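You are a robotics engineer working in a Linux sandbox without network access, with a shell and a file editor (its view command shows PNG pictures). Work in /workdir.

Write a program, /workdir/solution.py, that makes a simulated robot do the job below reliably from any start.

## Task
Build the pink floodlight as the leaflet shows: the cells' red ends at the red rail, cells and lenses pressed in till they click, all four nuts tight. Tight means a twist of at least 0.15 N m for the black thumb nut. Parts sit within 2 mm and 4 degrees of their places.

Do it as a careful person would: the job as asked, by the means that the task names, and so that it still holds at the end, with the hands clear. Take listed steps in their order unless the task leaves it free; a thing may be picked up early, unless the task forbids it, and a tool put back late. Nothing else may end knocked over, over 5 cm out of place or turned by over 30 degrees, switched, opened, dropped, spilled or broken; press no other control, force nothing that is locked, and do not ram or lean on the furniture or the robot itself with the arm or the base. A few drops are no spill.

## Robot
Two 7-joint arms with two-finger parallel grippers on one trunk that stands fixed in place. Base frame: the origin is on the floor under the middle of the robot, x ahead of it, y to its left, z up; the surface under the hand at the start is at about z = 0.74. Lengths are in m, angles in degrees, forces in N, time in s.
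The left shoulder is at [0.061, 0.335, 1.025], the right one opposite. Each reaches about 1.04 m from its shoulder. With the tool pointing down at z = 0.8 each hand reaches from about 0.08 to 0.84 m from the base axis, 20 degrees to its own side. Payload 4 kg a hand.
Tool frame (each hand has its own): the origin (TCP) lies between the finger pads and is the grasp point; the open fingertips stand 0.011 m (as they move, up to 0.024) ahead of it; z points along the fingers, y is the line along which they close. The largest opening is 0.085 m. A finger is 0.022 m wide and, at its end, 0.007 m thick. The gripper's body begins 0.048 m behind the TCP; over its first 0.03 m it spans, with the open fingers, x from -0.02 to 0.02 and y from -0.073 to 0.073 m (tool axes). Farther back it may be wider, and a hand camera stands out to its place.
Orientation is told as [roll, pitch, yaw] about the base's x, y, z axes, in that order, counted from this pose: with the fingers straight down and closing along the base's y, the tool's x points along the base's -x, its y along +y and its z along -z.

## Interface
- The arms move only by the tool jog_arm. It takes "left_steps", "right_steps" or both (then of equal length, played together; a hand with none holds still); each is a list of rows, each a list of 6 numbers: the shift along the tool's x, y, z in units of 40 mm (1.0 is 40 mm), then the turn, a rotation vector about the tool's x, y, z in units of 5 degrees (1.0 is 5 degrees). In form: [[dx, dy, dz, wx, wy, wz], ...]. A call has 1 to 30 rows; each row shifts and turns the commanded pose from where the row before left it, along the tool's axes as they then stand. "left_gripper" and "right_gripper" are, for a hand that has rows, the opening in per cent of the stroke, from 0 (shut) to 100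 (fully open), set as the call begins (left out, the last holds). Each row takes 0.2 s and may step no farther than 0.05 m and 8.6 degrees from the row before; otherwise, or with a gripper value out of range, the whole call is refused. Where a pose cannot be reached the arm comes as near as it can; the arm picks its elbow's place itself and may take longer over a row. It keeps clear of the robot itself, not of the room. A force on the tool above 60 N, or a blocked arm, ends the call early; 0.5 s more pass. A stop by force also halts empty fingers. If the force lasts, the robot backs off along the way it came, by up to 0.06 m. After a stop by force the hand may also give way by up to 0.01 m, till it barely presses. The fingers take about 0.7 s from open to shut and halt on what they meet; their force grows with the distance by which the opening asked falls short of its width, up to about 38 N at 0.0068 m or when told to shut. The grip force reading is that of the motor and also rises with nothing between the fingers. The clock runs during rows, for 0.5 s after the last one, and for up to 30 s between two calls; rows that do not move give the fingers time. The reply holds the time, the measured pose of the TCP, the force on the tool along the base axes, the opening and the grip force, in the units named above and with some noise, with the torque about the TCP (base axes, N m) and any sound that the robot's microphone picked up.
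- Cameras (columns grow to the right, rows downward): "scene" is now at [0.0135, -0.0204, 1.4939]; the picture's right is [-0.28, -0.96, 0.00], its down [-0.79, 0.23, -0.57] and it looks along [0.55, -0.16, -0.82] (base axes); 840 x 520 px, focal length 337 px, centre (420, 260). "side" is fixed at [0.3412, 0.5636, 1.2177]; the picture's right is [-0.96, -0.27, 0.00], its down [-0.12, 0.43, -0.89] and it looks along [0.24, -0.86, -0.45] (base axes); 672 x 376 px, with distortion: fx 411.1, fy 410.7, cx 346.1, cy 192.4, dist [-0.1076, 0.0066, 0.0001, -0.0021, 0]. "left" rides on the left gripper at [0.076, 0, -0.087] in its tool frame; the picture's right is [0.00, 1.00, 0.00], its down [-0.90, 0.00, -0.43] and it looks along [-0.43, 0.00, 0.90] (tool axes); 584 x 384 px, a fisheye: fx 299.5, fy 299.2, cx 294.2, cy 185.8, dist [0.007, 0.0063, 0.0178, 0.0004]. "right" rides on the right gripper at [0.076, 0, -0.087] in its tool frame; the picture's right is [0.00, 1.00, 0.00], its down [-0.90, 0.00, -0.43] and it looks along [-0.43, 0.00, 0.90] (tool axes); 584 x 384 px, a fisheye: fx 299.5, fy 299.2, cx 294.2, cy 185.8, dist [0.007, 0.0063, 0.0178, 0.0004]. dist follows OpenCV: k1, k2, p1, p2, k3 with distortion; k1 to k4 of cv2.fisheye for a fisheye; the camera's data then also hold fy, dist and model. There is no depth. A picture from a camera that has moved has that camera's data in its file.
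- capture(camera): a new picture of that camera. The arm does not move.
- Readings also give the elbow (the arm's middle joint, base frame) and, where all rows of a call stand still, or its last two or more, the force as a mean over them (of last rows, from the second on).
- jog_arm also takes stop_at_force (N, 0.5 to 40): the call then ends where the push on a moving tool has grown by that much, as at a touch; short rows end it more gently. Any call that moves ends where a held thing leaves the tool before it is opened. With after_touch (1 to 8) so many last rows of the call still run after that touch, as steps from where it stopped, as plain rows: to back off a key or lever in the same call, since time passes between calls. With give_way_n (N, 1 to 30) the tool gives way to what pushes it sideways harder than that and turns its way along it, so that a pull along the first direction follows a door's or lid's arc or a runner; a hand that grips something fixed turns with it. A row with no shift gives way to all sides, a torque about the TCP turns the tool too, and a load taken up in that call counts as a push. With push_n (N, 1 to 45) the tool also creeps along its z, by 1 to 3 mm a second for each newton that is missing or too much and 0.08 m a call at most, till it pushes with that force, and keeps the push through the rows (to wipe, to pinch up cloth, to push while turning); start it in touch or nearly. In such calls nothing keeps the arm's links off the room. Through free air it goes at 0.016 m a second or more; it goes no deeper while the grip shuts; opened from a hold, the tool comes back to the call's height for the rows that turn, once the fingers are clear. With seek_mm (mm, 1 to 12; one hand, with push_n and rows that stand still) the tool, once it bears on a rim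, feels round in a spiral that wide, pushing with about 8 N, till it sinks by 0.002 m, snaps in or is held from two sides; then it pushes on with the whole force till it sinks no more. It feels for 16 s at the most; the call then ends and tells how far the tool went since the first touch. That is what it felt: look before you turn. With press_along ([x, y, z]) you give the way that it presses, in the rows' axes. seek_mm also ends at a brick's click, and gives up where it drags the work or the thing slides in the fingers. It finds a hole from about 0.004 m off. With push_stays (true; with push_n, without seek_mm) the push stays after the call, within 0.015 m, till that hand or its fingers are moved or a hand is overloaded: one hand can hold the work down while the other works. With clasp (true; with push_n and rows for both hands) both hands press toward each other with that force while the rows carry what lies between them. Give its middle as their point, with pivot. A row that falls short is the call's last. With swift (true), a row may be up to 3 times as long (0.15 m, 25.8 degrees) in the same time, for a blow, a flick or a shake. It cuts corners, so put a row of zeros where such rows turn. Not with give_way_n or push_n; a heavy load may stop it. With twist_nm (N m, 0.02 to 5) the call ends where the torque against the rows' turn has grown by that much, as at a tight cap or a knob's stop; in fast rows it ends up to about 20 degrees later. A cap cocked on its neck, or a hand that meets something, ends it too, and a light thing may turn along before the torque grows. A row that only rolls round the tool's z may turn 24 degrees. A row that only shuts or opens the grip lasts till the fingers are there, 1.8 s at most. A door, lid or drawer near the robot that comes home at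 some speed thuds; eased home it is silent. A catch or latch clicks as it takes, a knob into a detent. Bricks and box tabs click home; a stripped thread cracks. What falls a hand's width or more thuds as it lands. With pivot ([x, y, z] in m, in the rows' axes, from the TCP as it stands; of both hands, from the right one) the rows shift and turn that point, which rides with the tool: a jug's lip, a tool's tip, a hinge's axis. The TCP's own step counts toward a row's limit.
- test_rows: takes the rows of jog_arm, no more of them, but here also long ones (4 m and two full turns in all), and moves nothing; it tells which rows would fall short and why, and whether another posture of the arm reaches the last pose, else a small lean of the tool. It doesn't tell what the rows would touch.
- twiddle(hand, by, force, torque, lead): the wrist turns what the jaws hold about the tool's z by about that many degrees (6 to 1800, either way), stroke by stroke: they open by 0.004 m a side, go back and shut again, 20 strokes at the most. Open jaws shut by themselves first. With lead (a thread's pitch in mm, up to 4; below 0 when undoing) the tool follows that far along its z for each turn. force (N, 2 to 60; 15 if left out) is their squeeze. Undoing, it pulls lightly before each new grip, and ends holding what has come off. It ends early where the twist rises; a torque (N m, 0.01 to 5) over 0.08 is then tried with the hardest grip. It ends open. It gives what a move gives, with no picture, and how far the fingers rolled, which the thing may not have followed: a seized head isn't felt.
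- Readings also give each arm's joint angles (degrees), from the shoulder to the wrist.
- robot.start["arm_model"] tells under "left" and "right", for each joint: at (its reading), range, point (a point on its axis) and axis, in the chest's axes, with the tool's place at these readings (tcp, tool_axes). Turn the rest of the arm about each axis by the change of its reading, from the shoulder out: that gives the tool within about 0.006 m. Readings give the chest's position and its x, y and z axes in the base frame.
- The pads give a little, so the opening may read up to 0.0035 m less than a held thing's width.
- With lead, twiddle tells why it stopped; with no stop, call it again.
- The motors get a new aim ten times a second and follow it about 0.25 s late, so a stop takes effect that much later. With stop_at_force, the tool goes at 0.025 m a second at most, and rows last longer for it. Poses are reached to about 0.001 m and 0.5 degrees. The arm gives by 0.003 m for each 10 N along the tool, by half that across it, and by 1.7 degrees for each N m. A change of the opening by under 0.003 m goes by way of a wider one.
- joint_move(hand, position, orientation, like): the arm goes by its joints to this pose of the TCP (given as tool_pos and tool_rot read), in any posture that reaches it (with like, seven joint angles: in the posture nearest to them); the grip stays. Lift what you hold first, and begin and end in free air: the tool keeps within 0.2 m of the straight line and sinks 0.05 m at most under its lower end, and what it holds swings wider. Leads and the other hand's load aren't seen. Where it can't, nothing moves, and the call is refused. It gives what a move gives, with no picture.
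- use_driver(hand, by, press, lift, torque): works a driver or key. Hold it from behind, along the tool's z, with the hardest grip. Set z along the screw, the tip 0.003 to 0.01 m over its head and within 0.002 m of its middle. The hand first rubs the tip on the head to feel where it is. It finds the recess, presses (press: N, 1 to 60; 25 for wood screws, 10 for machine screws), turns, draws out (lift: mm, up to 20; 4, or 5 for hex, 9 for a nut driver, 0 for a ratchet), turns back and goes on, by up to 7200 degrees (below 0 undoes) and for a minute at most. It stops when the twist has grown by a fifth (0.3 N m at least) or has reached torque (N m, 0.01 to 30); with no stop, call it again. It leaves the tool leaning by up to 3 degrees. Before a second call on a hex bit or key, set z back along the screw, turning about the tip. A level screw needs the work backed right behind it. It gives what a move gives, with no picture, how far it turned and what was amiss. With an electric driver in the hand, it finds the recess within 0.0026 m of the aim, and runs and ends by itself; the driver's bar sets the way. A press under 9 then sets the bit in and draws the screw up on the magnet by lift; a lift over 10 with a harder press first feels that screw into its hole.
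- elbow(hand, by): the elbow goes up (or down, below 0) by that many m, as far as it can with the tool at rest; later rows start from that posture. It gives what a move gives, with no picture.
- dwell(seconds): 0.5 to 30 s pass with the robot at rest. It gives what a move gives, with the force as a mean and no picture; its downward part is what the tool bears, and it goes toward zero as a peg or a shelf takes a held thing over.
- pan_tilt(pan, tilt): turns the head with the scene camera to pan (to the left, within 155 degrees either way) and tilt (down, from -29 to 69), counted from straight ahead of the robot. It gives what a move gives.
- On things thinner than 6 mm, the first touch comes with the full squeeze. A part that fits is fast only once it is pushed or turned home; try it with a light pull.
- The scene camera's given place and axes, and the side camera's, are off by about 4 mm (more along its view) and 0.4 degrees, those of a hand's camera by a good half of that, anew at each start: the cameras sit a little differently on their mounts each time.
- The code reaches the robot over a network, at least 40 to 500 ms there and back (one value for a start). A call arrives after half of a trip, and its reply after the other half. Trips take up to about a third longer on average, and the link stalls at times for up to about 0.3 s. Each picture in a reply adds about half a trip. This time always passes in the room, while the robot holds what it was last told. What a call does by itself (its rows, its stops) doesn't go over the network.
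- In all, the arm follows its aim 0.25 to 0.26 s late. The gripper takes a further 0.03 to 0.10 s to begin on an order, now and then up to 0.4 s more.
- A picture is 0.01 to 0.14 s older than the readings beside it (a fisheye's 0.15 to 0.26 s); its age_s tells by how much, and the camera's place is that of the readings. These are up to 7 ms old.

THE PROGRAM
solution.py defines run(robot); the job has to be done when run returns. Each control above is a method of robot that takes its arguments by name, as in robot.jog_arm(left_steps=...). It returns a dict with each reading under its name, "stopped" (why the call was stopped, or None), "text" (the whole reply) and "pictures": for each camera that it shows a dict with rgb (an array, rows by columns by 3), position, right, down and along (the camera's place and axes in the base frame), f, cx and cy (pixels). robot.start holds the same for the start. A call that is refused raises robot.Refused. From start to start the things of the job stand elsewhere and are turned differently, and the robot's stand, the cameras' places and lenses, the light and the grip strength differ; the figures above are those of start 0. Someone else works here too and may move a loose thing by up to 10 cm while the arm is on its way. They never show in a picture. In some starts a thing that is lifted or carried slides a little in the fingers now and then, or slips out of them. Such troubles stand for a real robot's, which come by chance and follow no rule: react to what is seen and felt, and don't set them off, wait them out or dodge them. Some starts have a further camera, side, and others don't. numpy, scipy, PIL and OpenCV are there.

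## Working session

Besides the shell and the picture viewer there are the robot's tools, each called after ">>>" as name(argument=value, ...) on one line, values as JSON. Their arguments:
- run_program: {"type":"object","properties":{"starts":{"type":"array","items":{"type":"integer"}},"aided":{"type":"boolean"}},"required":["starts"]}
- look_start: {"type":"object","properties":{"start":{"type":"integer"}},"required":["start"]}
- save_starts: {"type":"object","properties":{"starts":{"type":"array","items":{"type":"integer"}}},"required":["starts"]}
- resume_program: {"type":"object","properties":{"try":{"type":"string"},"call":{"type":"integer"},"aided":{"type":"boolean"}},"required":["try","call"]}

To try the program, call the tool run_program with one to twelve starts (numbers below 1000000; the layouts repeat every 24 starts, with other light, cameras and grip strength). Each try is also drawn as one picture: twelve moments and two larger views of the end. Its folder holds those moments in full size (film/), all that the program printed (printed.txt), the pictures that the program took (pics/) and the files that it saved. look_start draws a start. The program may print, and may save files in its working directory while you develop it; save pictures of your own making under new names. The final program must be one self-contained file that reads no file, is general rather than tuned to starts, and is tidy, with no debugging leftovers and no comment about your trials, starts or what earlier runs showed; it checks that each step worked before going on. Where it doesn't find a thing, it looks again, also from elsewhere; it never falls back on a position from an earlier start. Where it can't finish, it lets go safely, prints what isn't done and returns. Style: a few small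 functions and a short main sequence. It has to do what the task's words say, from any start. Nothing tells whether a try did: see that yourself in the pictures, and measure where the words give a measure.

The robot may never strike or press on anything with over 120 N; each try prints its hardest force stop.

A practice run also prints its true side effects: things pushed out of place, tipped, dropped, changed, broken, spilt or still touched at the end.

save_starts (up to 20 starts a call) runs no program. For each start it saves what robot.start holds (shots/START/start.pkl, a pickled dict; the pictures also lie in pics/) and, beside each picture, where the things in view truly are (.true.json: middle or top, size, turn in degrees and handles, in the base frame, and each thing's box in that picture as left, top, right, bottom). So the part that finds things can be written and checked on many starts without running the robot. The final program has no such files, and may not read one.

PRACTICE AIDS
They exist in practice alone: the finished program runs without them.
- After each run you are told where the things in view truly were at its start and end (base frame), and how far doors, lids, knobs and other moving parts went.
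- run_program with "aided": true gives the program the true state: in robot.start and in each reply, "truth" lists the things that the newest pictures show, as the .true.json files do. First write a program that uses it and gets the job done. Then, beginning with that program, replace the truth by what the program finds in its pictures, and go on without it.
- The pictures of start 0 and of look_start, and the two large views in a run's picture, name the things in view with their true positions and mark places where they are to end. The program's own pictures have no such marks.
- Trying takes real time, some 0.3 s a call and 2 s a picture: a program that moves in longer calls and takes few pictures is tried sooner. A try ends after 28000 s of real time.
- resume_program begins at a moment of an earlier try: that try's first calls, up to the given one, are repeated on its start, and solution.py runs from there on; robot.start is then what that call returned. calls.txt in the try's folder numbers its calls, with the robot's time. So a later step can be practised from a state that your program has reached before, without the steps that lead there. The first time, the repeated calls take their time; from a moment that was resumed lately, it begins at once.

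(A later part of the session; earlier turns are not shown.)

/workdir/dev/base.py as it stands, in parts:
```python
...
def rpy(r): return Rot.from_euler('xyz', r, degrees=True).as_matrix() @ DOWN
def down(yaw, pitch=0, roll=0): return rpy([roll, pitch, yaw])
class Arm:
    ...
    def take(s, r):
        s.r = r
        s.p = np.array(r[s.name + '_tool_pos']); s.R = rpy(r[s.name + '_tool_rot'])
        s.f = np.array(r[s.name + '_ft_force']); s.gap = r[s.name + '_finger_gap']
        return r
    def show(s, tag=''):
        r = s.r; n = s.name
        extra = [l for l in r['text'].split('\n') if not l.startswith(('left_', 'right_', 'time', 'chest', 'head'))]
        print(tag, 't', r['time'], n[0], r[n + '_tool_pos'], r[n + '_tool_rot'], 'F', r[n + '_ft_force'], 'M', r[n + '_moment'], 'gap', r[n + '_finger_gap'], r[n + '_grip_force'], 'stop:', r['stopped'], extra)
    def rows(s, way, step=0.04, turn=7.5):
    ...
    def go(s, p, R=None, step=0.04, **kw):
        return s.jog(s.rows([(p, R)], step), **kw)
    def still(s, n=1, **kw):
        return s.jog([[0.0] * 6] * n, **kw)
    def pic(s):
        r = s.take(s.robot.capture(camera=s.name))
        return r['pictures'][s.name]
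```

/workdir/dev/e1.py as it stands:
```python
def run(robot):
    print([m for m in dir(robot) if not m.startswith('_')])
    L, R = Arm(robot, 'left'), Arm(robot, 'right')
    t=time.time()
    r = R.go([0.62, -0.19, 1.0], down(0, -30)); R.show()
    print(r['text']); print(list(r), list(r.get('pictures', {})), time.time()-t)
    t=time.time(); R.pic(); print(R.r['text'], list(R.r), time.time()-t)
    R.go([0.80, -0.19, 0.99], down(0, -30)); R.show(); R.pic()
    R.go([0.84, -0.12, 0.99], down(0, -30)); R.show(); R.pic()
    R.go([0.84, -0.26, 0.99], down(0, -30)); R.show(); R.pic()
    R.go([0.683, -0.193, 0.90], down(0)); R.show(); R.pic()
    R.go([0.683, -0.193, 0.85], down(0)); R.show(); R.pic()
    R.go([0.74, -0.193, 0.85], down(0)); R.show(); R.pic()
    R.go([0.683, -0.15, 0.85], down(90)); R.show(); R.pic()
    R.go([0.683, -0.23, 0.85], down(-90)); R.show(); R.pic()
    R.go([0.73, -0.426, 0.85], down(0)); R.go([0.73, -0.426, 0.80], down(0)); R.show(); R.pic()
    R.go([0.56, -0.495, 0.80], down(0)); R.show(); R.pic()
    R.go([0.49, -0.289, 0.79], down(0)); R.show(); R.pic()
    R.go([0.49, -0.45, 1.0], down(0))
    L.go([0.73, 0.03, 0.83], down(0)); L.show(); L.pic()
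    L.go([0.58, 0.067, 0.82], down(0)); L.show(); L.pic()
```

>>> run_program(starts=[0], aided=true)

```text
start 0: the program crashed; ended at 3 s after 2 calls; force stops 0; side effects: none; picture: runs/003_start0/film.png
truly, at the start (base frame, m): floodlight case middle [0.683, -0.193, 0.775], turned -90.0 degrees; lamp board middle [0.528, -0.495, 0.748], turned 178.0 degrees; pink filter middle [0.72, -0.426, 0.746], turned -92.0 degrees; front frame middle [0.711, 0.03, 0.751], turned -86.0 degrees; lithium cell middle [0.483, 0.124, 0.749], turned -128.0 degrees; lithium cell middle [0.582, 0.067, 0.759], turned 91.0 degrees; lithium cell middle [0.49, 0.013, 0.749], turned 53.0 degrees; lamp lens middle [0.492, -0.092, 0.749], turned 11.0 degrees; lamp lens middle [0.471, -0.289, 0.749], turned -162.0 degrees; lamp lens middle [0.472, -0.186, 0.749], turned -113.0 degrees; lamp lens middle [0.557, -0.064, 0.749], turned -95.0 degrees; lamp lens middle [0.547, -0.123, 0.749], turned 150.0 degrees; lamp lens middle [0.578, -0.223, 0.749], turned -78.0 degrees; black thumb nut middle [0.485, -0.238, 0.748], turned -116.0 degrees; black thumb nut middle [0.479, -0.351, 0.748], turned -104.0 degrees; black thumb nut middle [0.622, -0.337, 0.748], turned -64.0 degrees
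truly, at the end (base frame, m): floodlight case middle [0.683, -0.193, 0.775], turned -90.0 degrees; lamp board middle [0.528, -0.495, 0.748], turned 178.0 degrees; pink filter middle [0.72, -0.426, 0.746], turned -92.0 degrees; front frame middle [0.711, 0.03, 0.751], turned -86.0 degrees; lithium cell middle [0.483, 0.124, 0.749], turned -128.0 degrees; lithium cell middle [0.582, 0.067, 0.759], turned 91.0 degrees; lithium cell middle [0.49, 0.013, 0.749], turned 53.0 degrees; lamp lens middle [0.492, -0.092, 0.749], turned 11.0 degrees; lamp lens middle [0.471, -0.289, 0.749], turned -162.0 degrees; lamp lens middle [0.472, -0.186, 0.749], turned -113.0 degrees; lamp lens middle [0.557, -0.064, 0.749], turned -95.0 degrees; lamp lens middle [0.547, -0.123, 0.749], turned 150.0 degrees; lamp lens middle [0.578, -0.223, 0.749], turned -78.0 degrees; black thumb nut middle [0.485, -0.238, 0.748], turned -116.0 degrees; black thumb nut middle [0.479, -0.351, 0.748], turned -104.0 degrees; black thumb nut middle [0.622, -0.337, 0.748], turned -64.0 degrees
['Refused', 'start']
 t 2.1 r [0.6202, -0.1904, 1.0] [-0.4, -30.1, -0.2] F [0.9, -0.3, -1.0] M [0.07, 0.02, 0.01] gap 0.0851 0.2 stop: None ["right joints allow a turn about the tool's z of: [30.0, -360.0]"]
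time: 2.1
left_tool_pos: [0.4476, 0.105, 1.0872]
left_tool_rot: [0.0, 0.1, 0.0]
left_ft_force: [0.7, -0.1, 0.6]
left_moment: [-0.01, 0.02, -0.03]
left_finger_gap: 0.0853
left_grip_force: 0.1
left_joint angles: [15.9, 20.2, -21.2, 75.5, 7.2, 85.6, 143.6]
left_elbow: [0.2004, 0.2949, 1.4218]
right_tool_pos: [0.6202, -0.1904, 1.0]
right_tool_rot: [-0.4, -30.1, -0.2]
right_ft_force: [0.9, -0.3, -1.0]
right_moment: [0.07, 0.02, 0.01]
right_finger_gap: 0.0851
right_grip_force: 0.2
right_joint angles: [61.0, 31.3, 64.0, 98.6, -37.5, 39.9, -165.0]
right_elbow: [0.1766, -0.1373, 1.3783]
right joints allow a turn about the tool's z of: [30.0, -360.0]
chest position: [-0.0, 0.0, 1.025]
chest axes: [[1.0, 0.0, -0.0001], [0.0, 1.0, 0.0001], [0.0001, -0.0001, 1.0]]
head pan, tilt: [-16.4, 55.4]
['stopped', 'text', 'time', 'left_tool_pos', 'left_tool_rot', 'left_ft_force', 'left_moment', 'left_finger_gap', 'left_grip_force', 'left_joint angles', 'left_elbow', 'right_tool_pos', 'right_tool_rot', 'right_ft_force', 'right_moment', 'right_finger_gap', 'right_grip_force', 'right_joint angles', 'right_elbow', "right joints allow a turn about the tool's z of", 'chest position', 'chest axes', 'head pan, tilt', 'truth', 'pictures'] [] 1.967146635055542
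Traceback (most recent call last):
  File "solution.py", line 49, in run
    t=time.time(); R.pic(); print(R.r['text'], list(R.r), time.time()-t)
                   ~~~~~^^
  File "solution.py", line 41, in pic
    r = s.take(s.robot.capture(camera=s.name))
  File "solution.py", line 12, in take
    s.p = np.array(r[s.name + '_tool_pos']); s.R = rpy(r[s.name + '_tool_rot'])
                   ~^^^^^^^^^^^^^^^^^^^^^^
KeyError: 'right_tool_pos'
```

```bash
cd /workdir && python3 - <<'E'
s=open('dev/base.py').read()
s=s.replace("r = s.take(s.robot.capture(camera=s.name))","r = s.last = s.robot.capture(camera=s.name)")
s=s.replace("'stop:', r['stopped'], extra)","'q', r[n + '_joint angles'], 'stop:', r['stopped'], [e for e in extra if 'joints allow' not in e])")
open('dev/base.py','w').write(s)
s=open('dev/e1.py').read()
s=s.replace("print(R.r['text'], list(R.r), time.time()-t)","print(R.last['text'], list(R.last), time.time()-t)").replace("    print(r['text']); print(list(r), list(r.get('pictures', {})), time.time()-t)\n","")
s=s.replace("R.go([0.683, -0.23, 0.85], down(-90)); R.show(); R.pic()","R.go([0.66, -0.193, 0.85], down(179)); R.show(); R.pic(); R.go([0.66, -0.193, 0.87], down(90))")
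open('dev/e1.py','w').write(s)
E
cat dev/base.py dev/e1.py > solution.py
```

```text
(no output)
```

>>> run_program(starts=[0], aided=true)

```text
start 0: the program ran to its end; ended at 45 s after 31 calls; force stops 0; side effects: none; picture: runs/004_start0/film.png
truly, at the start (base frame, m): floodlight case middle [0.683, -0.193, 0.775], turned -90.0 degrees; lamp board middle [0.528, -0.495, 0.748], turned 178.0 degrees; pink filter middle [0.72, -0.426, 0.746], turned -92.0 degrees; front frame middle [0.711, 0.03, 0.751], turned -86.0 degrees; lithium cell middle [0.483, 0.124, 0.749], turned -128.0 degrees; lithium cell middle [0.582, 0.067, 0.759], turned 91.0 degrees; lithium cell middle [0.49, 0.013, 0.749], turned 53.0 degrees; lamp lens middle [0.492, -0.092, 0.749], turned 11.0 degrees; lamp lens middle [0.471, -0.289, 0.749], turned -162.0 degrees; lamp lens middle [0.472, -0.186, 0.749], turned -113.0 degrees; lamp lens middle [0.557, -0.064, 0.749], turned -95.0 degrees; lamp lens middle [0.547, -0.123, 0.749], turned 150.0 degrees; lamp lens middle [0.578, -0.223, 0.749], turned -78.0 degrees; black thumb nut middle [0.485, -0.238, 0.748], turned -116.0 degrees; black thumb nut middle [0.479, -0.351, 0.748], turned -104.0 degrees; black thumb nut middle [0.622, -0.337, 0.748], turned -64.0 degrees
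truly, at the end (base frame, m): floodlight case middle [0.683, -0.193, 0.775], turned -90.0 degrees; lamp board middle [0.528, -0.495, 0.748], turned 178.0 degrees; pink filter middle [0.72, -0.426, 0.746], turned -92.0 degrees; front frame middle [0.711, 0.03, 0.751], turned -86.0 degrees; lithium cell middle [0.483, 0.124, 0.749], turned -128.0 degrees; lithium cell middle [0.582, 0.067, 0.759], turned 91.0 degrees; lithium cell middle [0.49, 0.013, 0.749], turned 53.0 degrees; lamp lens middle [0.492, -0.092, 0.749], turned 11.0 degrees; lamp lens middle [0.471, -0.289, 0.749], turned -162.0 degrees; lamp lens middle [0.472, -0.186, 0.749], turned -113.0 degrees; lamp lens middle [0.557, -0.064, 0.749], turned -95.0 degrees; lamp lens middle [0.547, -0.123, 0.749], turned 150.0 degrees; lamp lens middle [0.578, -0.223, 0.749], turned -78.0 degrees; black thumb nut middle [0.485, -0.238, 0.748], turned -116.0 degrees; black thumb nut middle [0.479, -0.351, 0.748], turned -104.0 degrees; black thumb nut middle [0.622, -0.337, 0.748], turned -64.0 degrees
12, 0.9892] [0.1, -29.9, -0.1] F [0.4, -0.4, -0.2] M [0.01, 0.0, 0.01] gap 0.0851 0.1 q [35.2, 51.3, 54.5, 59.3, -45.2, 56.5, -168.9] stop: None []
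 t 6.6 r [0.837, -0.1226, 0.9905] [-0.4, -30.0, 0.1] F [0.9, -0.5, 0.8] M [0.0, 0.0, -0.02] gap 0.0851 0.1 q [37.3, 68.6, 91.0, 39.4, -78.6, 77.1, -175.9] stop: None ['right hand out of reach, approached as far as the arm can: row 3 (row 3: joint 7 at its end (1 is at the shoulder); short by 0.004 m and 0.0 degrees)']
 t 8.5 r [0.8418, -0.2599, 0.9908] [0.0, -30.2, 0.6] F [1.2, 0.3, 0.0] M [-0.05, 0.01, -0.05] gap 0.0851 0.0 q [29.9, 66.1, 88.1, 50.3, -81.8, 75.7, -157.0] stop: None []
 t 10.7 r [0.6835, -0.1925, 0.9007] [-0.1, -0.3, -0.3] F [0.1, 0.2, -0.3] M [-0.02, 0.04, 0.02] gap 0.0851 0.0 q [36.8, 69.2, 85.5, 53.3, -70.6, 98.5, -163.1] stop: None []
 t 12.3 r [0.6823, -0.1923, 0.8493] [0.2, 0.6, 0.1] F [-0.3, 0.7, 1.3] M [-0.04, 0.0, 0.01] gap 0.0851 0.2 q [37.5, 73.2, 84.2, 56.8, -72.8, 95.0, -160.8] stop: None []
 t 14.1 r [0.7403, -0.1925, 0.8505] [0.0, 0.0, 0.1] F [1.1, -0.6, -0.1] M [-0.01, -0.01, -0.01] gap 0.0851 0.1 q [26.7, 75.2, 80.7, 33.9, -74.1, 97.2, -172.9] stop: None []
 t 17.6 r [0.6815, -0.1503, 0.8496] [-0.1, -0.3, 89.8] F [-0.5, 0.2, 0.0] M [0.01, -0.01, -0.02] gap 0.0851 0.1 q [39.6, 70.8, 77.5, 54.6, -67.6, 91.4, -77.1] stop: None []
 t 21.1 r [0.6607, -0.1939, 0.8502] [0.4, -0.1, 179.0] F [0.1, 0.3, -0.5] M [0.02, 0.0, 0.0] gap 0.0851 0.0 q [39.1, 65.2, 69.8, 63.9, -58.5, 84.4, 17.8] stop: None []
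 t 30.5 r [0.7298, -0.4247, 0.7987] [-0.1, 0.2, 0.2] F [0.7, -0.8, 0.6] M [0.0, 0.04, -0.05] gap 0.0851 0.1 q [12.1, 78.9, 82.8, 45.8, -76.9, 92.8, -146.6] stop: None []
 t 32.6 r [0.5597, -0.4931, 0.7995] [0.4, -0.3, -0.1] F [0.4, 0.4, -0.3] M [-0.03, 0.01, -0.02] gap 0.0851 0.1 q [19.9, 73.7, 86.0, 90.4, -74.1, 86.3, -110.7] stop: None []
 t 34.9 r [0.4891, -0.2918, 0.7895] [-0.3, -0.2, -0.2] F [-0.2, 0.5, -0.1] M [0.0, -0.04, 0.01] gap 0.0851 0.1 q [50.7, 73.5, 89.7, 110.6, -74.7, 83.7, -121.1] stop: None []
 t 41.5 l [0.7226, 0.0329, 0.8342] [-0.1, -0.1, 0.0] F [0.4, 1.2, 0.7] M [-0.03, 0.01, -0.01] gap 0.0853 0.0 q [23.9, 80.5, -15.5, 1.0, 15.4, 98.3, 155.8] stop: None ['left hand out of reach, approached as far as the arm can: row 10 (row 10: joint 4 at its end (1 is at the shoulder); short by 0.007 m and 0.0 degrees)']
 t 44.3 l [0.5802, 0.0669, 0.8208] [-0.1, -0.4, 0.1] F [0.5, 0.0, 0.5] M [0.0, 0.01, 0.02] gap 0.0853 0.1 q [17.6, 50.5, -18.0, 73.6, 16.4, 57.9, 141.9] stop: None []
```

```bash
cd /workdir && ls runs/004_start0 runs/004_start0/pics | tr '\n' ' '; head -c 900 runs/004_start0/printed.txt; cat > dev/tile.py <<'E'
import sys
from PIL import Image
# usage: tile.py out cols scale rot180 files...
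out,cols,sc,rot=sys.argv[1],int(sys.argv[2]),float(sys.argv[3]),int(sys.argv[4])
ims=[Image.open(f).convert('RGB') for f in sys.argv[5:]]
if rot: ims=[i.rotate(180) for i in ims]
ims=[i.resize((int(i.width*sc),int(i.height*sc)),Image.BICUBIC) for i in ims]
w=max(i.width for i in ims);h=max(i.height for i in ims)
M=Image.new('RGB',(w*cols,h*((len(ims)+cols-1)//cols)))
for k,i in enumerate(ims): M.paste(i,(k%cols*w,k//cols*h))
M.save(out)
E
f=($(ls runs/004_start0/pics/*.png | grep -v 000_)); python3 dev/tile.py v/a.png 2 1.6 1 ${f[@]:0:4}; python3 dev/tile.py v/b.png 2 1.6 1 ${f[@]:5:4}; python3 dev/tile.py v/c.png 2 1.5 1 ${f[@]:9:5}
```

```text
runs/004_start0: calls.txt film film.png pics printed.txt solution.py  runs/004_start0/pics: 000_left.json 000_left.png 000_right.json 000_right.png 000_scene.json 000_scene.png 000_side.json 000_side.png 002_right.json 002_right.png 004_right.json 004_right.png 007_right.json 007_right.png 009_right.json 009_right.png 011_right.json 011_right.png 014_right.json 014_right.png 016_right.json 016_right.png 019_right.json 019_right.png 021_right.json 021_right.png 027_right.json 027_right.png 029_right.json 029_right.png 031_right.json 031_right.png 035_left.json 035_left.png 038_left.json 038_left.png ['Refused', 'start']
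 t 2.2 r [0.6199, -0.1892, 0.9998] [0.1, -30.1, -0.1] F [0.4, 0.6, -1.1] M [-0.02, -0.02, -0.04] gap 0.0851 0.2 q [60.8, 31.0, 63.7, 98.8, -38.1, 39.7, -164.2] stop: None []
taken ['stopped', 'text', 'taken', 'truth', 'pictures'] 2.1657180786132812
 t 4.3 r [0.8, -0.1912, 0.9892] [0.1, -29.9, -0.1] F [0.4, -0.4, -0.2] M [0.01, 0.0, 0.01] gap 0.0851 0.1 q [35.2, 51.3, 54.5, 59.3, -45.2, 56.5, -168.9] stop: None []
 t 6.6 r [0.837, -0.1226, 0.9905] [-0.4, -30.0, 0.1] F [0.9, -0.5, 0.8] M [0.0, 0.0, -0.02] gap 0.0851 0.1 q [37.3, 68.6, 91.0, 39.4, -78.6, 77.1, -175.9] stop: None ['right hand out of reach, approached as far as the arm can: row 3 (row 3: joint 7 at its end (1 is at the shoulder); short by 0.004 m and 0.0 degrees)']
 t 8.5 r [0.8418, -0.2599, 0.9908] [0.0, -30.2, 0.6] F [1.2, 0.3, 0.0] M [-0.05, 0.01, -0.05] gap 0.0851 0.0 q [29.9, 66.1, 88.1, 50.3, -81.8,
```

View /workdir/v/a.png

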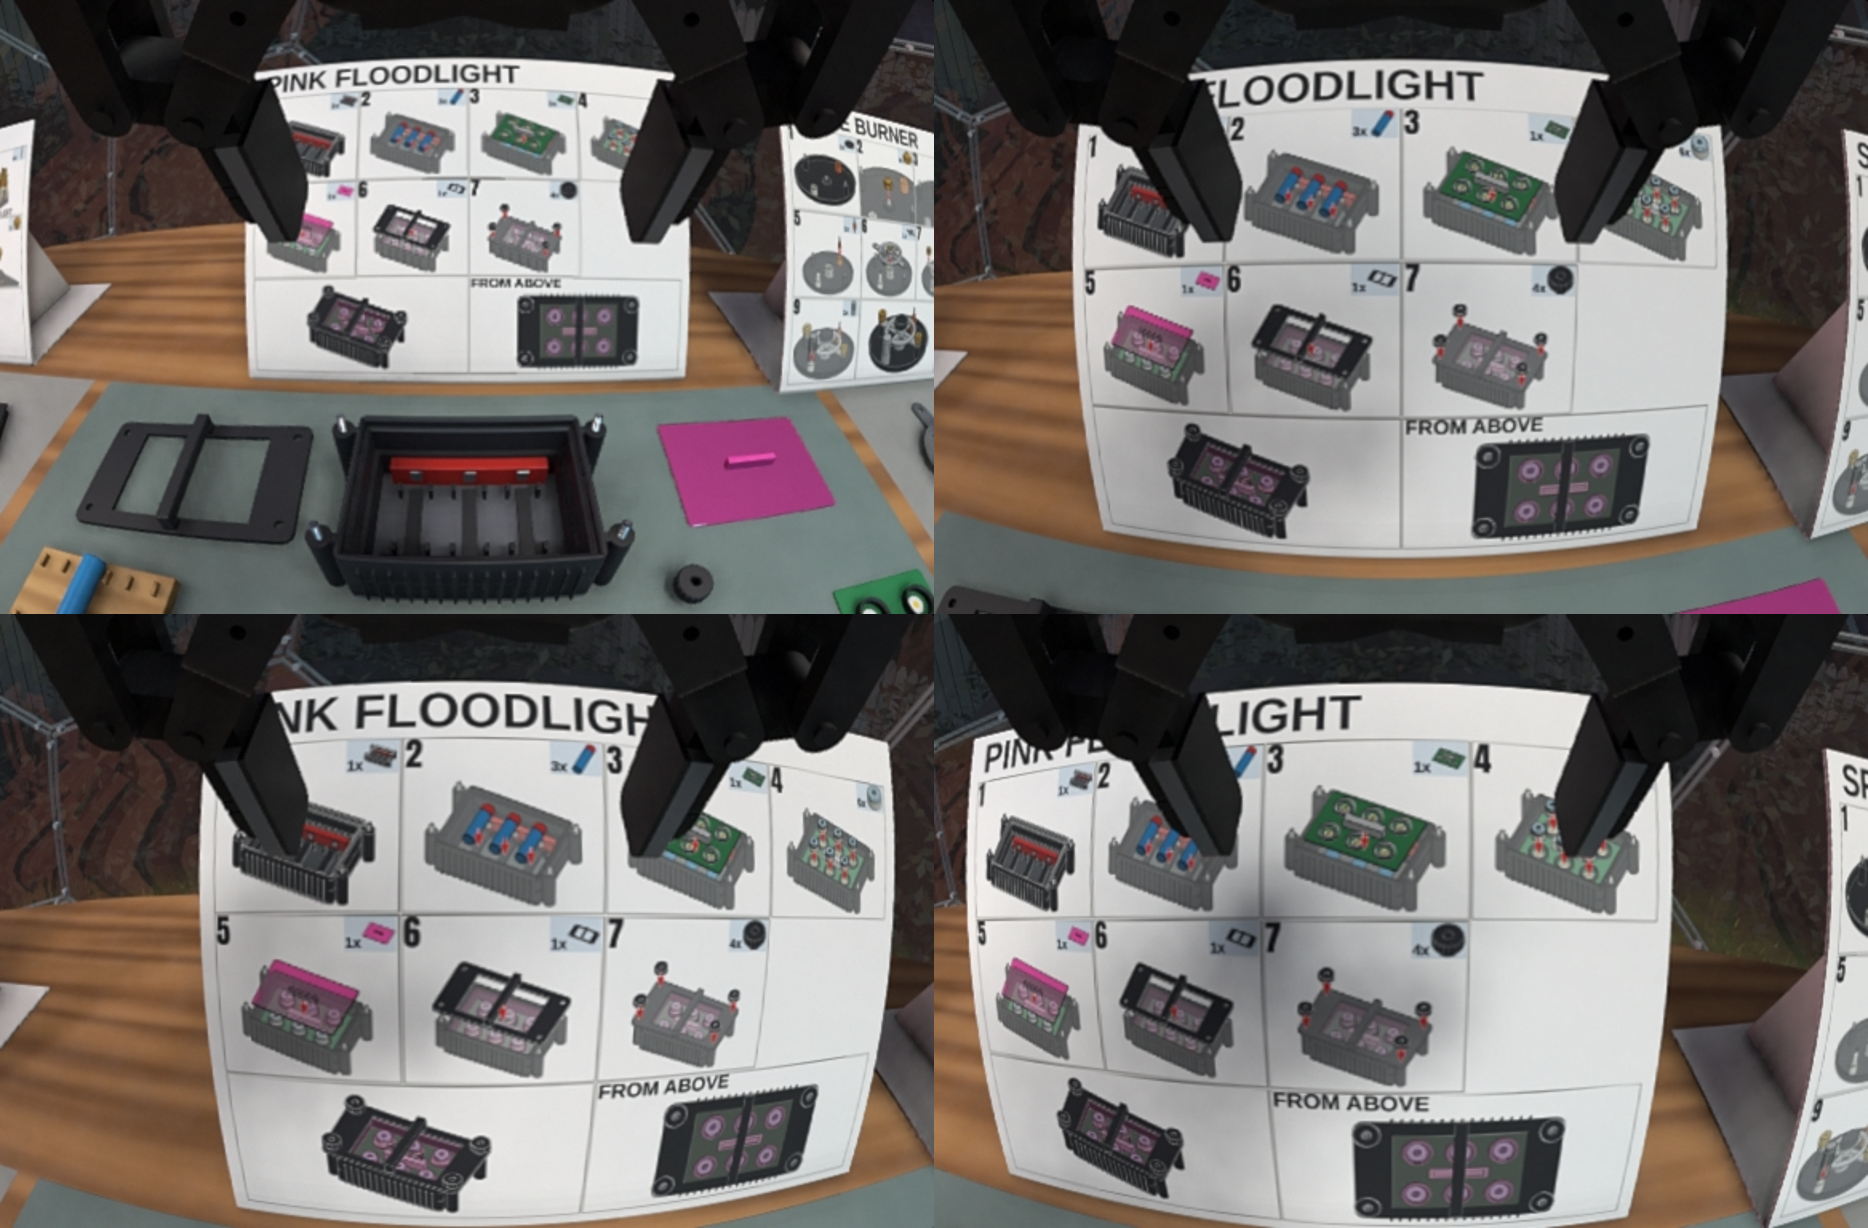

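View /workdir/v/b.png

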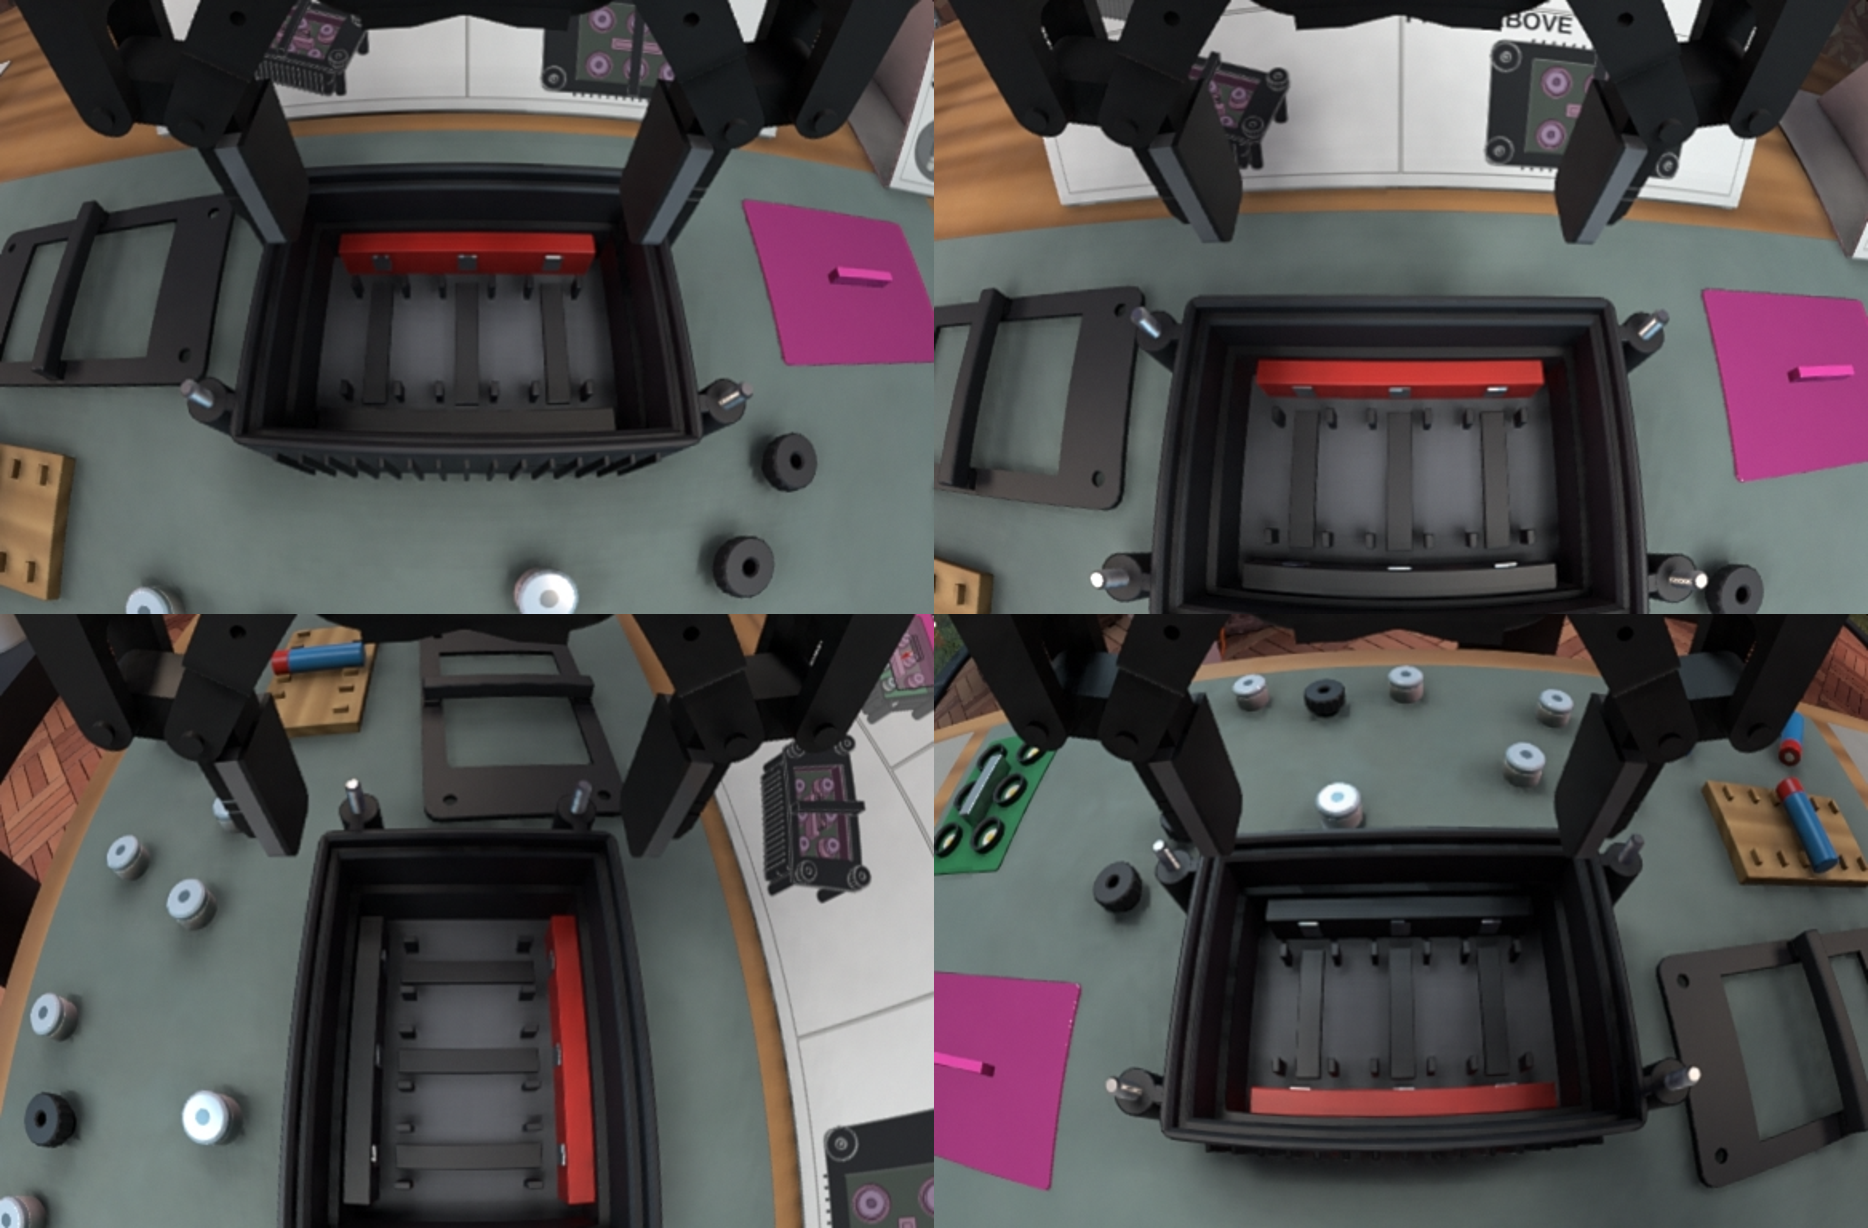

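View /workdir/v/c.png

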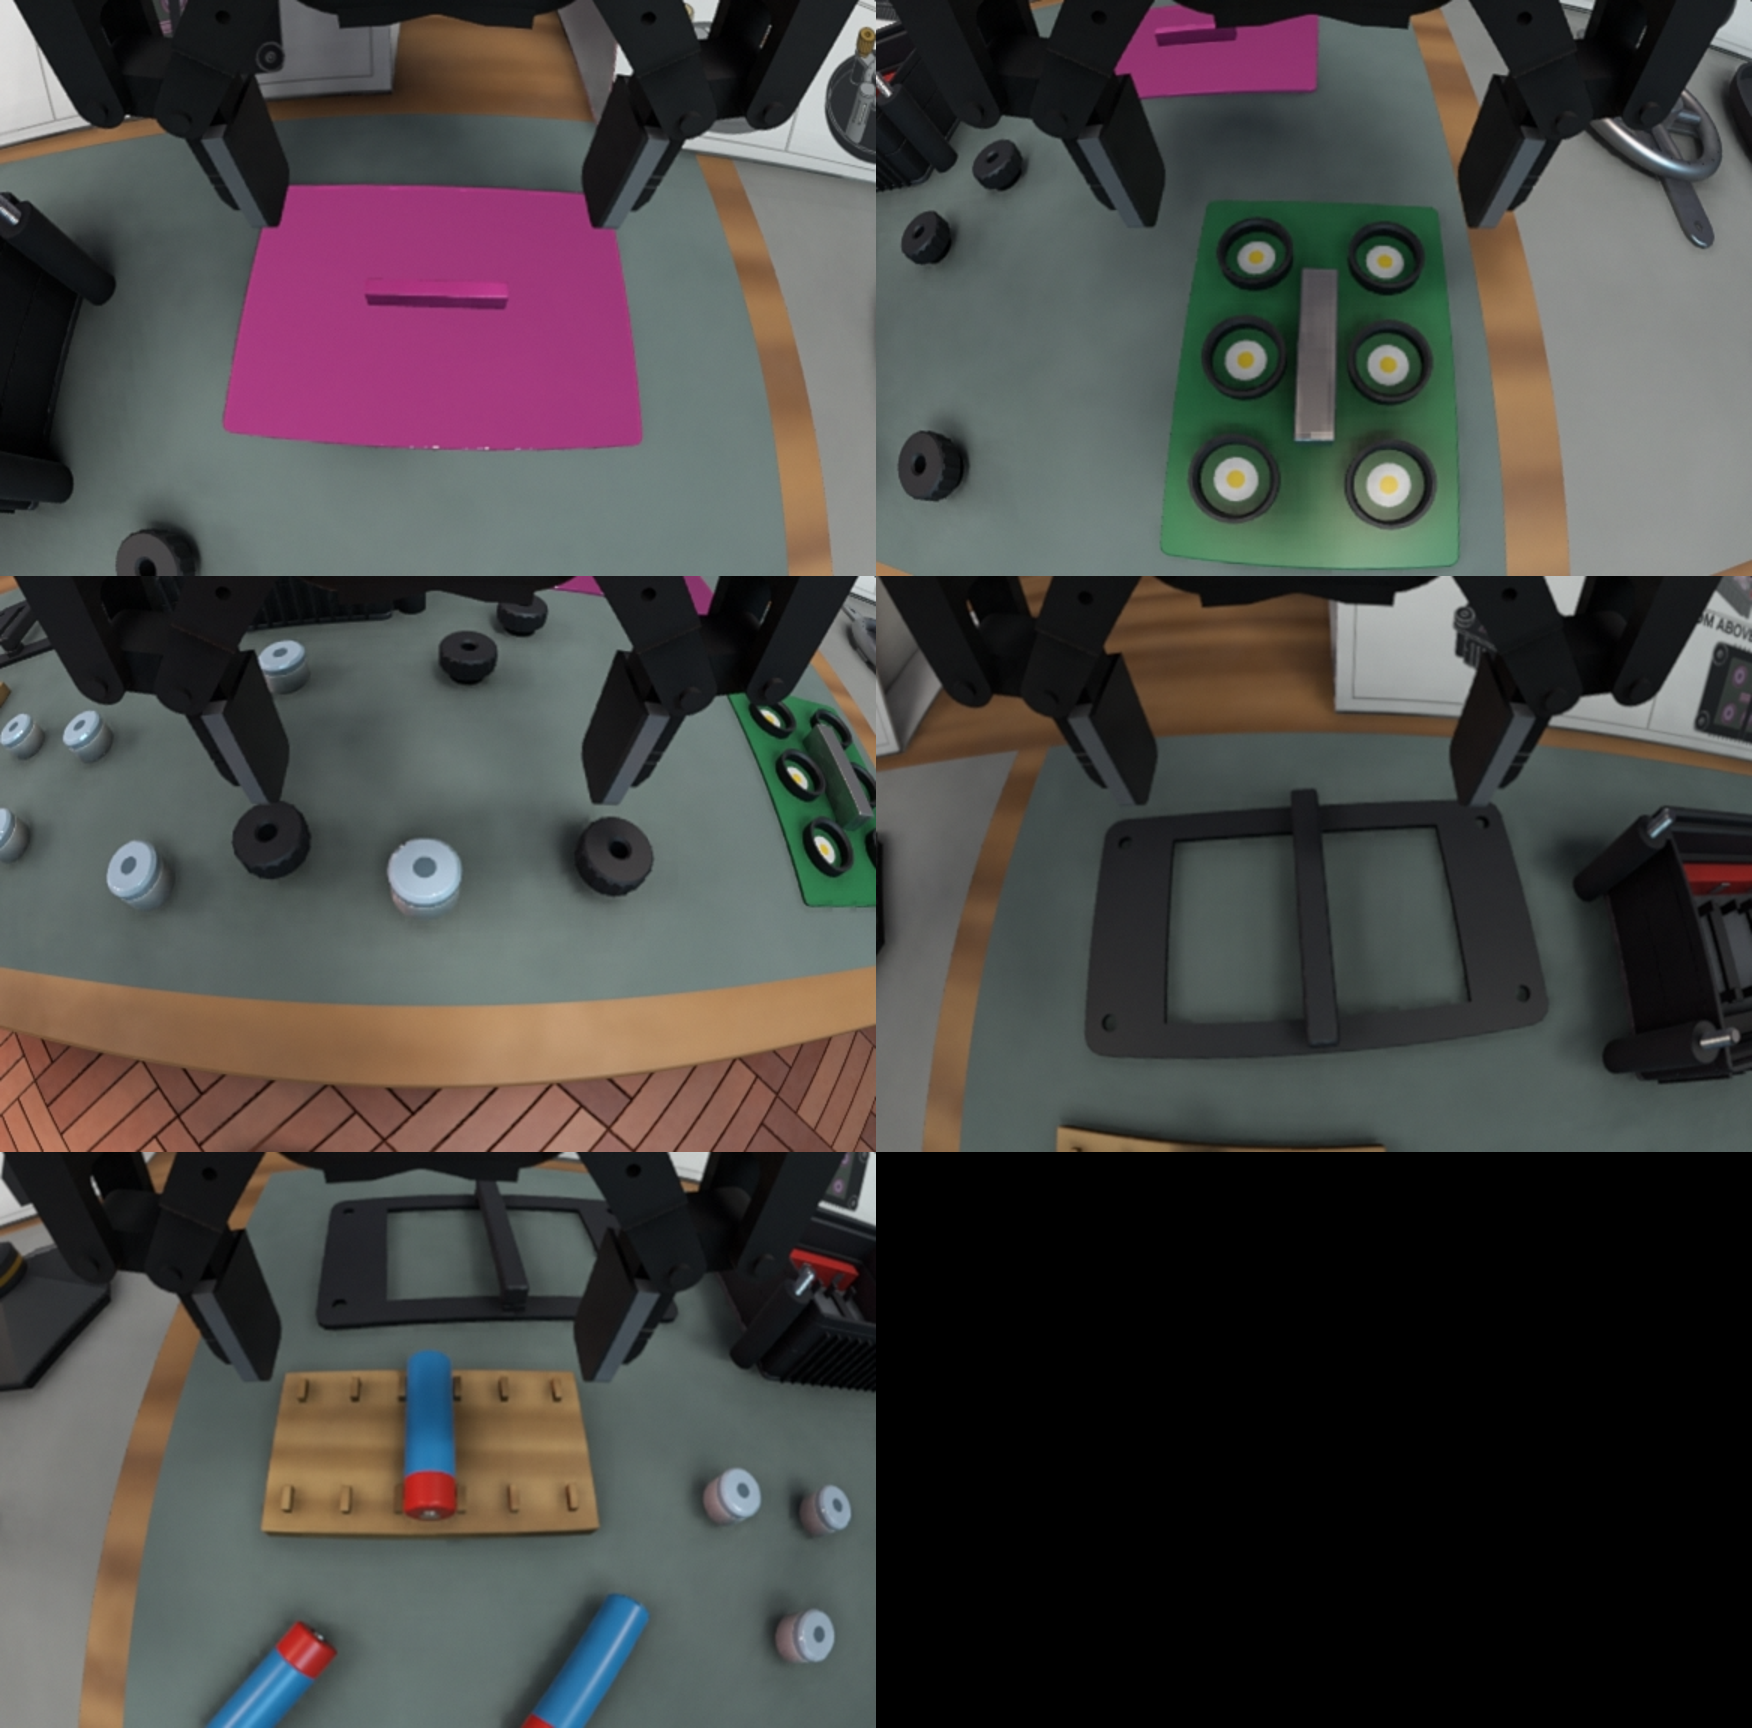

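```bash
cd /workdir && cat > dev/a1.py <<'E'
from base import *
np.set_printoptions(precision=2,suppress=True,linewidth=200)
for s in range(0,24,2):
    d=pickle.load(open(f'shots/{s}/start.pkl','rb'))
    for h in ('left','right'):
        p=d['pictures'][h]; R=rpy(d[h+'_tool_rot']); t=np.array(d[h+'_tool_pos'])
        C=np.stack([p['right'],p['down'],p['along']],1)
        N=np.array([[0,1,0],[-.9026,0,-.4305],[-.4305,0,.9026]]).T
        print(s,h[0],R.T@(p['position']-t)*1000,np.degrees(Rot.from_matrix(R.T@C@N.T).as_rotvec()),p['f'],p['fy'],p['cx'],p['cy'],p['dist']*100,p['rgb'].shape,d[h+'_finger_gap'],d[h+'_joint angles'])
E
python3 dev/a1.py; cat runs/004_start0/calls.txt | cut -c1-150 | head -8; stat -c '%y %n' runs/004_start0/* | cut -c12-19,36-
```

```text
0 l [ 75.7   0.  -88.5] [-0.05  0.01 -0.02] 299.5 299.2 294.2 185.8 [0.7  0.63 1.78 0.04] (384, 584, 3) 0.0853 [15.8, 20.2, -21.2, 75.5, 7.2, 85.6, 143.6]
0 r [ 74.6   0.3 -87.7] [-0.02 -0.03 -0.04] 299.5 299.2 294.2 185.8 [0.7  0.63 1.78 0.04] (384, 584, 3) 0.0851 [15.6, 35.8, 54.5, 75.6, -28.7, 82.7, -143.0]
2 l [ 75.65   0.   -88.13] [ 0.02  0.02 -0.02] 299.5 299.2 294.2 185.8 [0.7  0.63 1.78 0.04] (384, 584, 3) 0.0851 [-26.9, 33.9, -65.5, 87.5, 31.2, 78.7, 138.9]
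2 r [ 74.7   0.1 -87.7] [-0.03 -0.04  0.  ] 299.5 299.2 294.2 185.8 [0.7  0.63 1.78 0.04] (384, 584, 3) 0.0851 [-2.8, 19.0, -39.0, 87.2, 12.1, 78.1, 142.8]
4 l [ 76.    0.  -88.7] [ 0.01 -0.03 -0.05] 299.5 299.2 294.2 185.8 [0.7  0.63 1.78 0.04] (384, 584, 3) 0.085 [-34.0, 31.7, -75.5, 79.3, 30.5, 91.6, 141.9]
4 r [ 76.7  -0.9 -87.9] [-0.   -0.03 -0.02] 299.5 299.2 294.2 185.8 [0.7  0.63 1.78 0.04] (384, 584, 3) 0.0855 [2.1, 22.2, -38.3, 84.3, 13.8, 78.3, 138.9]
6 l [ 75.55   0.1  -88.33] [0.   0.13 0.01] 299.5 299.2 294.2 185.8 [0.7  0.63 1.78 0.04] (384, 584, 3) 0.0852 [-5.1, 30.1, -39.2, 79.9, 19.0, 76.6, 145.3]
6 r [ 74.55   0.3  -87.73] [-0.07  0.12  0.06] 299.5 299.2 294.2 185.8 [0.7  0.63 1.78 0.04] (384, 584, 3) 0.0855 [-18.3, 33.9, -59.5, 81.5, 29.1, 80.9, 138.6]
8 l [ 75.8   0.3 -88.3] [-0.03 -0.06  0.03] 299.5 299.2 294.2 185.8 [0.7  0.63 1.78 0.04] (384, 584, 3) 0.0852 [8.2, 22.3, -33.1, 78.2, 12.0, 83.0, 139.2]
8 r [ 76.7  -0.2 -87.3] [-0.05 -0.1   0.06] 299.5 299.2 294.2 185.8 [0.7  0.63 1.78 0.04] (384, 584, 3) 0.0853 [-41.3, 31.4, -78.7, 85.7, 30.8, 87.8, 143.1]
10 l [ 75.7  -0.5 -87.9] [0.08 0.04 0.01] 299.5 299.2 294.2 185.8 [0.7  0.63 1.78 0.04] (384, 584, 3) 0.0851 [22.0, 24.2, -18.0, 76.3, 7.3, 80.6, 140.3]
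10 r [ 76.2   0.3 -87.3] [0.03 0.01 0.01] 299.5 299.2 294.2 185.8 [0.7  0.63 1.78 0.04] (384, 584, 3) 0.0854 [-28.2, 29.9, -66.4, 79.8, 27.2, 87.5, 143.7]
12 l [ 75.6  -0.1 -88. ] [-0.05 -0.02 -0.06] 299.5 299.2 294.2 185.8 [0.7  0.63 1.78 0.04] (384, 584, 3) 0.0848 [30.4, 34.0, 2.8, 56.2, -1.6, 89.7, 151.9]
12 r [ 75.35  -0.5  -87.53] [-0.07  0.03 -0.12] 299.5 299.2 294.2 185.8 [0.7  0.63 1.78 0.04] (384, 584, 3) 0.0854 [36.8, 32.1, 67.2, 88.2, -29.9, 79.6, -147.3]
14 l [ 75.4   0.1 -88.5] [ 0.08 -0.07 -0.06] 299.5 299.2 294.2 185.8 [0.7  0.63 1.78 0.04] (384, 584, 3) 0.0853 [-24.4, 34.1, -59.8, 79.1, 29.3, 83.0, 145.6]
14 r [ 75.8   1.1 -87.8] [ 0.02 -0.06 -0.01] 299.5 299.2 294.2 185.8 [0.7  0.63 1.78 0.04] (384, 584, 3) 0.0851 [-23.1, 31.5, -61.1, 82.9, 27.5, 81.6, 141.7]
16 l [ 75.6   0.  -88.4] [ 0.02  0.03 -0.04] 299.5 299.2 294.2 185.8 [0.7  0.63 1.78 0.04] (384, 584, 3) 0.0851 [-1.4, 31.4, -36.9, 78.5, 18.8, 76.2, 144.1]
16 r [ 75.75   0.77 -87.43] [-0.04  0.04 -0.08] 299.5 299.2 294.2 185.8 [0.7  0.63 1.78 0.04] (384, 584, 3) 0.0852 [-34.8, 40.5, -77.4, 83.8, 39.5, 86.5, 138.4]
18 l [ 75.7   0.1 -88.3] [ 0.05  0.02 -0.03] 299.5 299.2 294.2 185.8 [0.7  0.63 1.78 0.04] (384, 584, 3) 0.0853 [13.3, 18.6, -21.7, 78.2, 6.8, 84.5, 145.3]
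18 r [ 75.55   1.2  -87.93] [ 0.01  0.06 -0.  ] 299.5 299.2 294.2 185.8 [0.7  0.63 1.78 0.04] (384, 584, 3) 0.0853 [-42.9, 31.7, -80.2, 86.4, 31.2, 87.9, 143.1]
20 l [ 75.8   0.1 -88.5] [-0.09  0.08 -0.04] 299.5 299.2 294.2 185.8 [0.7  0.63 1.78 0.04] (384, 584, 3) 0.0851 [-3.5, 14.0, -33.1, 88.0, 7.7, 80.3, 149.9]
20 r [ 74.65   0.47 -87.73] [-0.11  0.11 -0.06] 299.5 299.2 294.2 185.8 [0.7  0.63 1.78 0.04] (384, 584, 3) 0.0852 [-45.2, 39.8, -88.2, 93.2, 39.9, 86.3, 134.4]
22 l [ 75.5   0.2 -88.5] [-0.08  0.   -0.02] 299.5 299.2 294.2 185.8 [0.7  0.63 1.78 0.04] (384, 584, 3) 0.0852 [15.8, 20.1, -20.8, 77.1, 7.0, 84.1, 143.8]
22 r [ 76.2   1.3 -87.8] [-0.06  0.02 -0.01] 299.5 299.2 294.2 185.8 [0.7  0.63 1.78 0.04] (384, 584, 3) 0.0851 [34.2, 36.4, 66.2, 85.7, -33.5, 79.7, -146.2]
1 2.2 s jog_arm
2 2.4 s capture
3 4.3 s jog_arm
4 4.5 s capture
5 6.6 s jog_arm
6 6.8 s capture
7 8.5 s jog_arm
8 8.8 s capture
00:00:00 runs/004_start0/calls.txt
13:38:53 runs/004_start0/film
00:00:00 runs/004_start0/film.png
13:38:44 runs/004_start0/pics
13:38:41 runs/004_start0/printed.txt
13:37:46 runs/004_start0/solution.py
```

```bash
cd /workdir && cat > dev/rec.py <<'E'

import pickle as _pickle, time as _time
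class Recorder:
    def __init__(s, robot):
        s._r = robot; s.start = robot.start; s.Refused = robot.Refused; s.log = []
        s._add('start', {}, robot.start); s.t0 = _time.time()
    def _add(s, name, kw, r):
        d = dict(r); d['pictures'] = {c: {k: v for k, v in p.items() if k != 'rgb'} for c, p in r.get('pictures', {}).items()}
        s.log.append((name, kw, d))
        if r.get('truth'): s.truth = r['truth']
    def __getattr__(s, name):
        def call(**kw):
            r = getattr(s._r, name)(**kw); s._add(name, kw, r); return r
        return call
_run = run
def run(robot):
    rec = Recorder(robot)
    try: _run(rec)
    finally:
        _pickle.dump(rec.log, open('log.pkl', 'wb')); print('real', round(_time.time() - rec.t0))
E
cat > dev/e2.py <<'E'
def aim(A, tgt, yaw, h, back=0.0, pitch=0):
    R = down(yaw) @ Rot.from_euler('y', pitch, degrees=True).as_matrix()
    p = np.array([tgt[0], tgt[1], h]) - back * down(yaw)[:, 0]
    A.go(p, R); A.still(2); A.pic()
def run(robot):
    L, R = Arm(robot, 'left'), Arm(robot, 'right')
    L.take(robot.joint_move(hand='left', position=[0.42, 0.40, 1.0], orientation=[0, 0, 180], like=[0, 20, 0, 90, 0, 70, 0])); L.show()
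    R.take(robot.joint_move(hand='right', position=[0.42, -0.45, 1.0], orientation=[0, 0, 180], like=[0, 20, 0, 90, 0, 70, 0])); R.show()
    robot.capture(camera='scene')
    for yaw, h, b in ((180, .90, 0), (180, .79, 0), (90, .80, .03), (30, .85, 0), (150, .82, .07), (270, .80, .0), (320, .85, .05)):
        aim(R, (0.528, -0.495), yaw, h, b)
    for yaw, h, b in ((270, .80, 0.02), (180, .79, 0), (90, .80, .03)):
        aim(R, (0.72, -0.426), yaw, h, b)
    R.go([0.66, -0.4, 0.88])
    for yaw, h, b in ((90, .85, 0.05), (135, .85, 0.), (180, .85, 0.06), (180, .93, 0.02), (225, .85, .0), (270, .85, .05), (345, .85, .02)):
        aim(R, (0.683, -0.193), yaw, h, b)
    R.show()
    for yaw, h, b in ((270, .85, 0.0), (180, .80, 0.0), (90, .80, .02)):
        aim(R, (0.52, -0.1), yaw, h, b)
    R.show()
    aim(R, (0.475, -0.32), 180, .785, -0.01, 30); R.show()
    aim(R, (0.475, -0.32), 180, .785, 0.05)
    R.go([0.45, -0.35, .9]); R.go([0.42, -0.5, 1.0])
    for yaw, h, b in ((180, .92, 0.0), (270, .85, 0.0), (180, .80, 0.0), (90, .80, .02), (20, .83, .02)):
        aim(L, (0.52, -0.1), yaw, h, b)
    L.show()
    for yaw, h, b in ((90, .82, 0.0), (180, .80, 0.0), (270, .80, .0)):
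        aim(L, (0.582, 0.067), yaw, h, b)
    for yaw, h, b in ((270, .85, 0.0), (180, .83, 0.0), (120, .85, .0)):
        aim(L, (0.69, 0.04), yaw, h, b)
    L.show()
E
cat dev/base.py dev/e2.py dev/rec.py > solution.py
```

```text
(no output)
```

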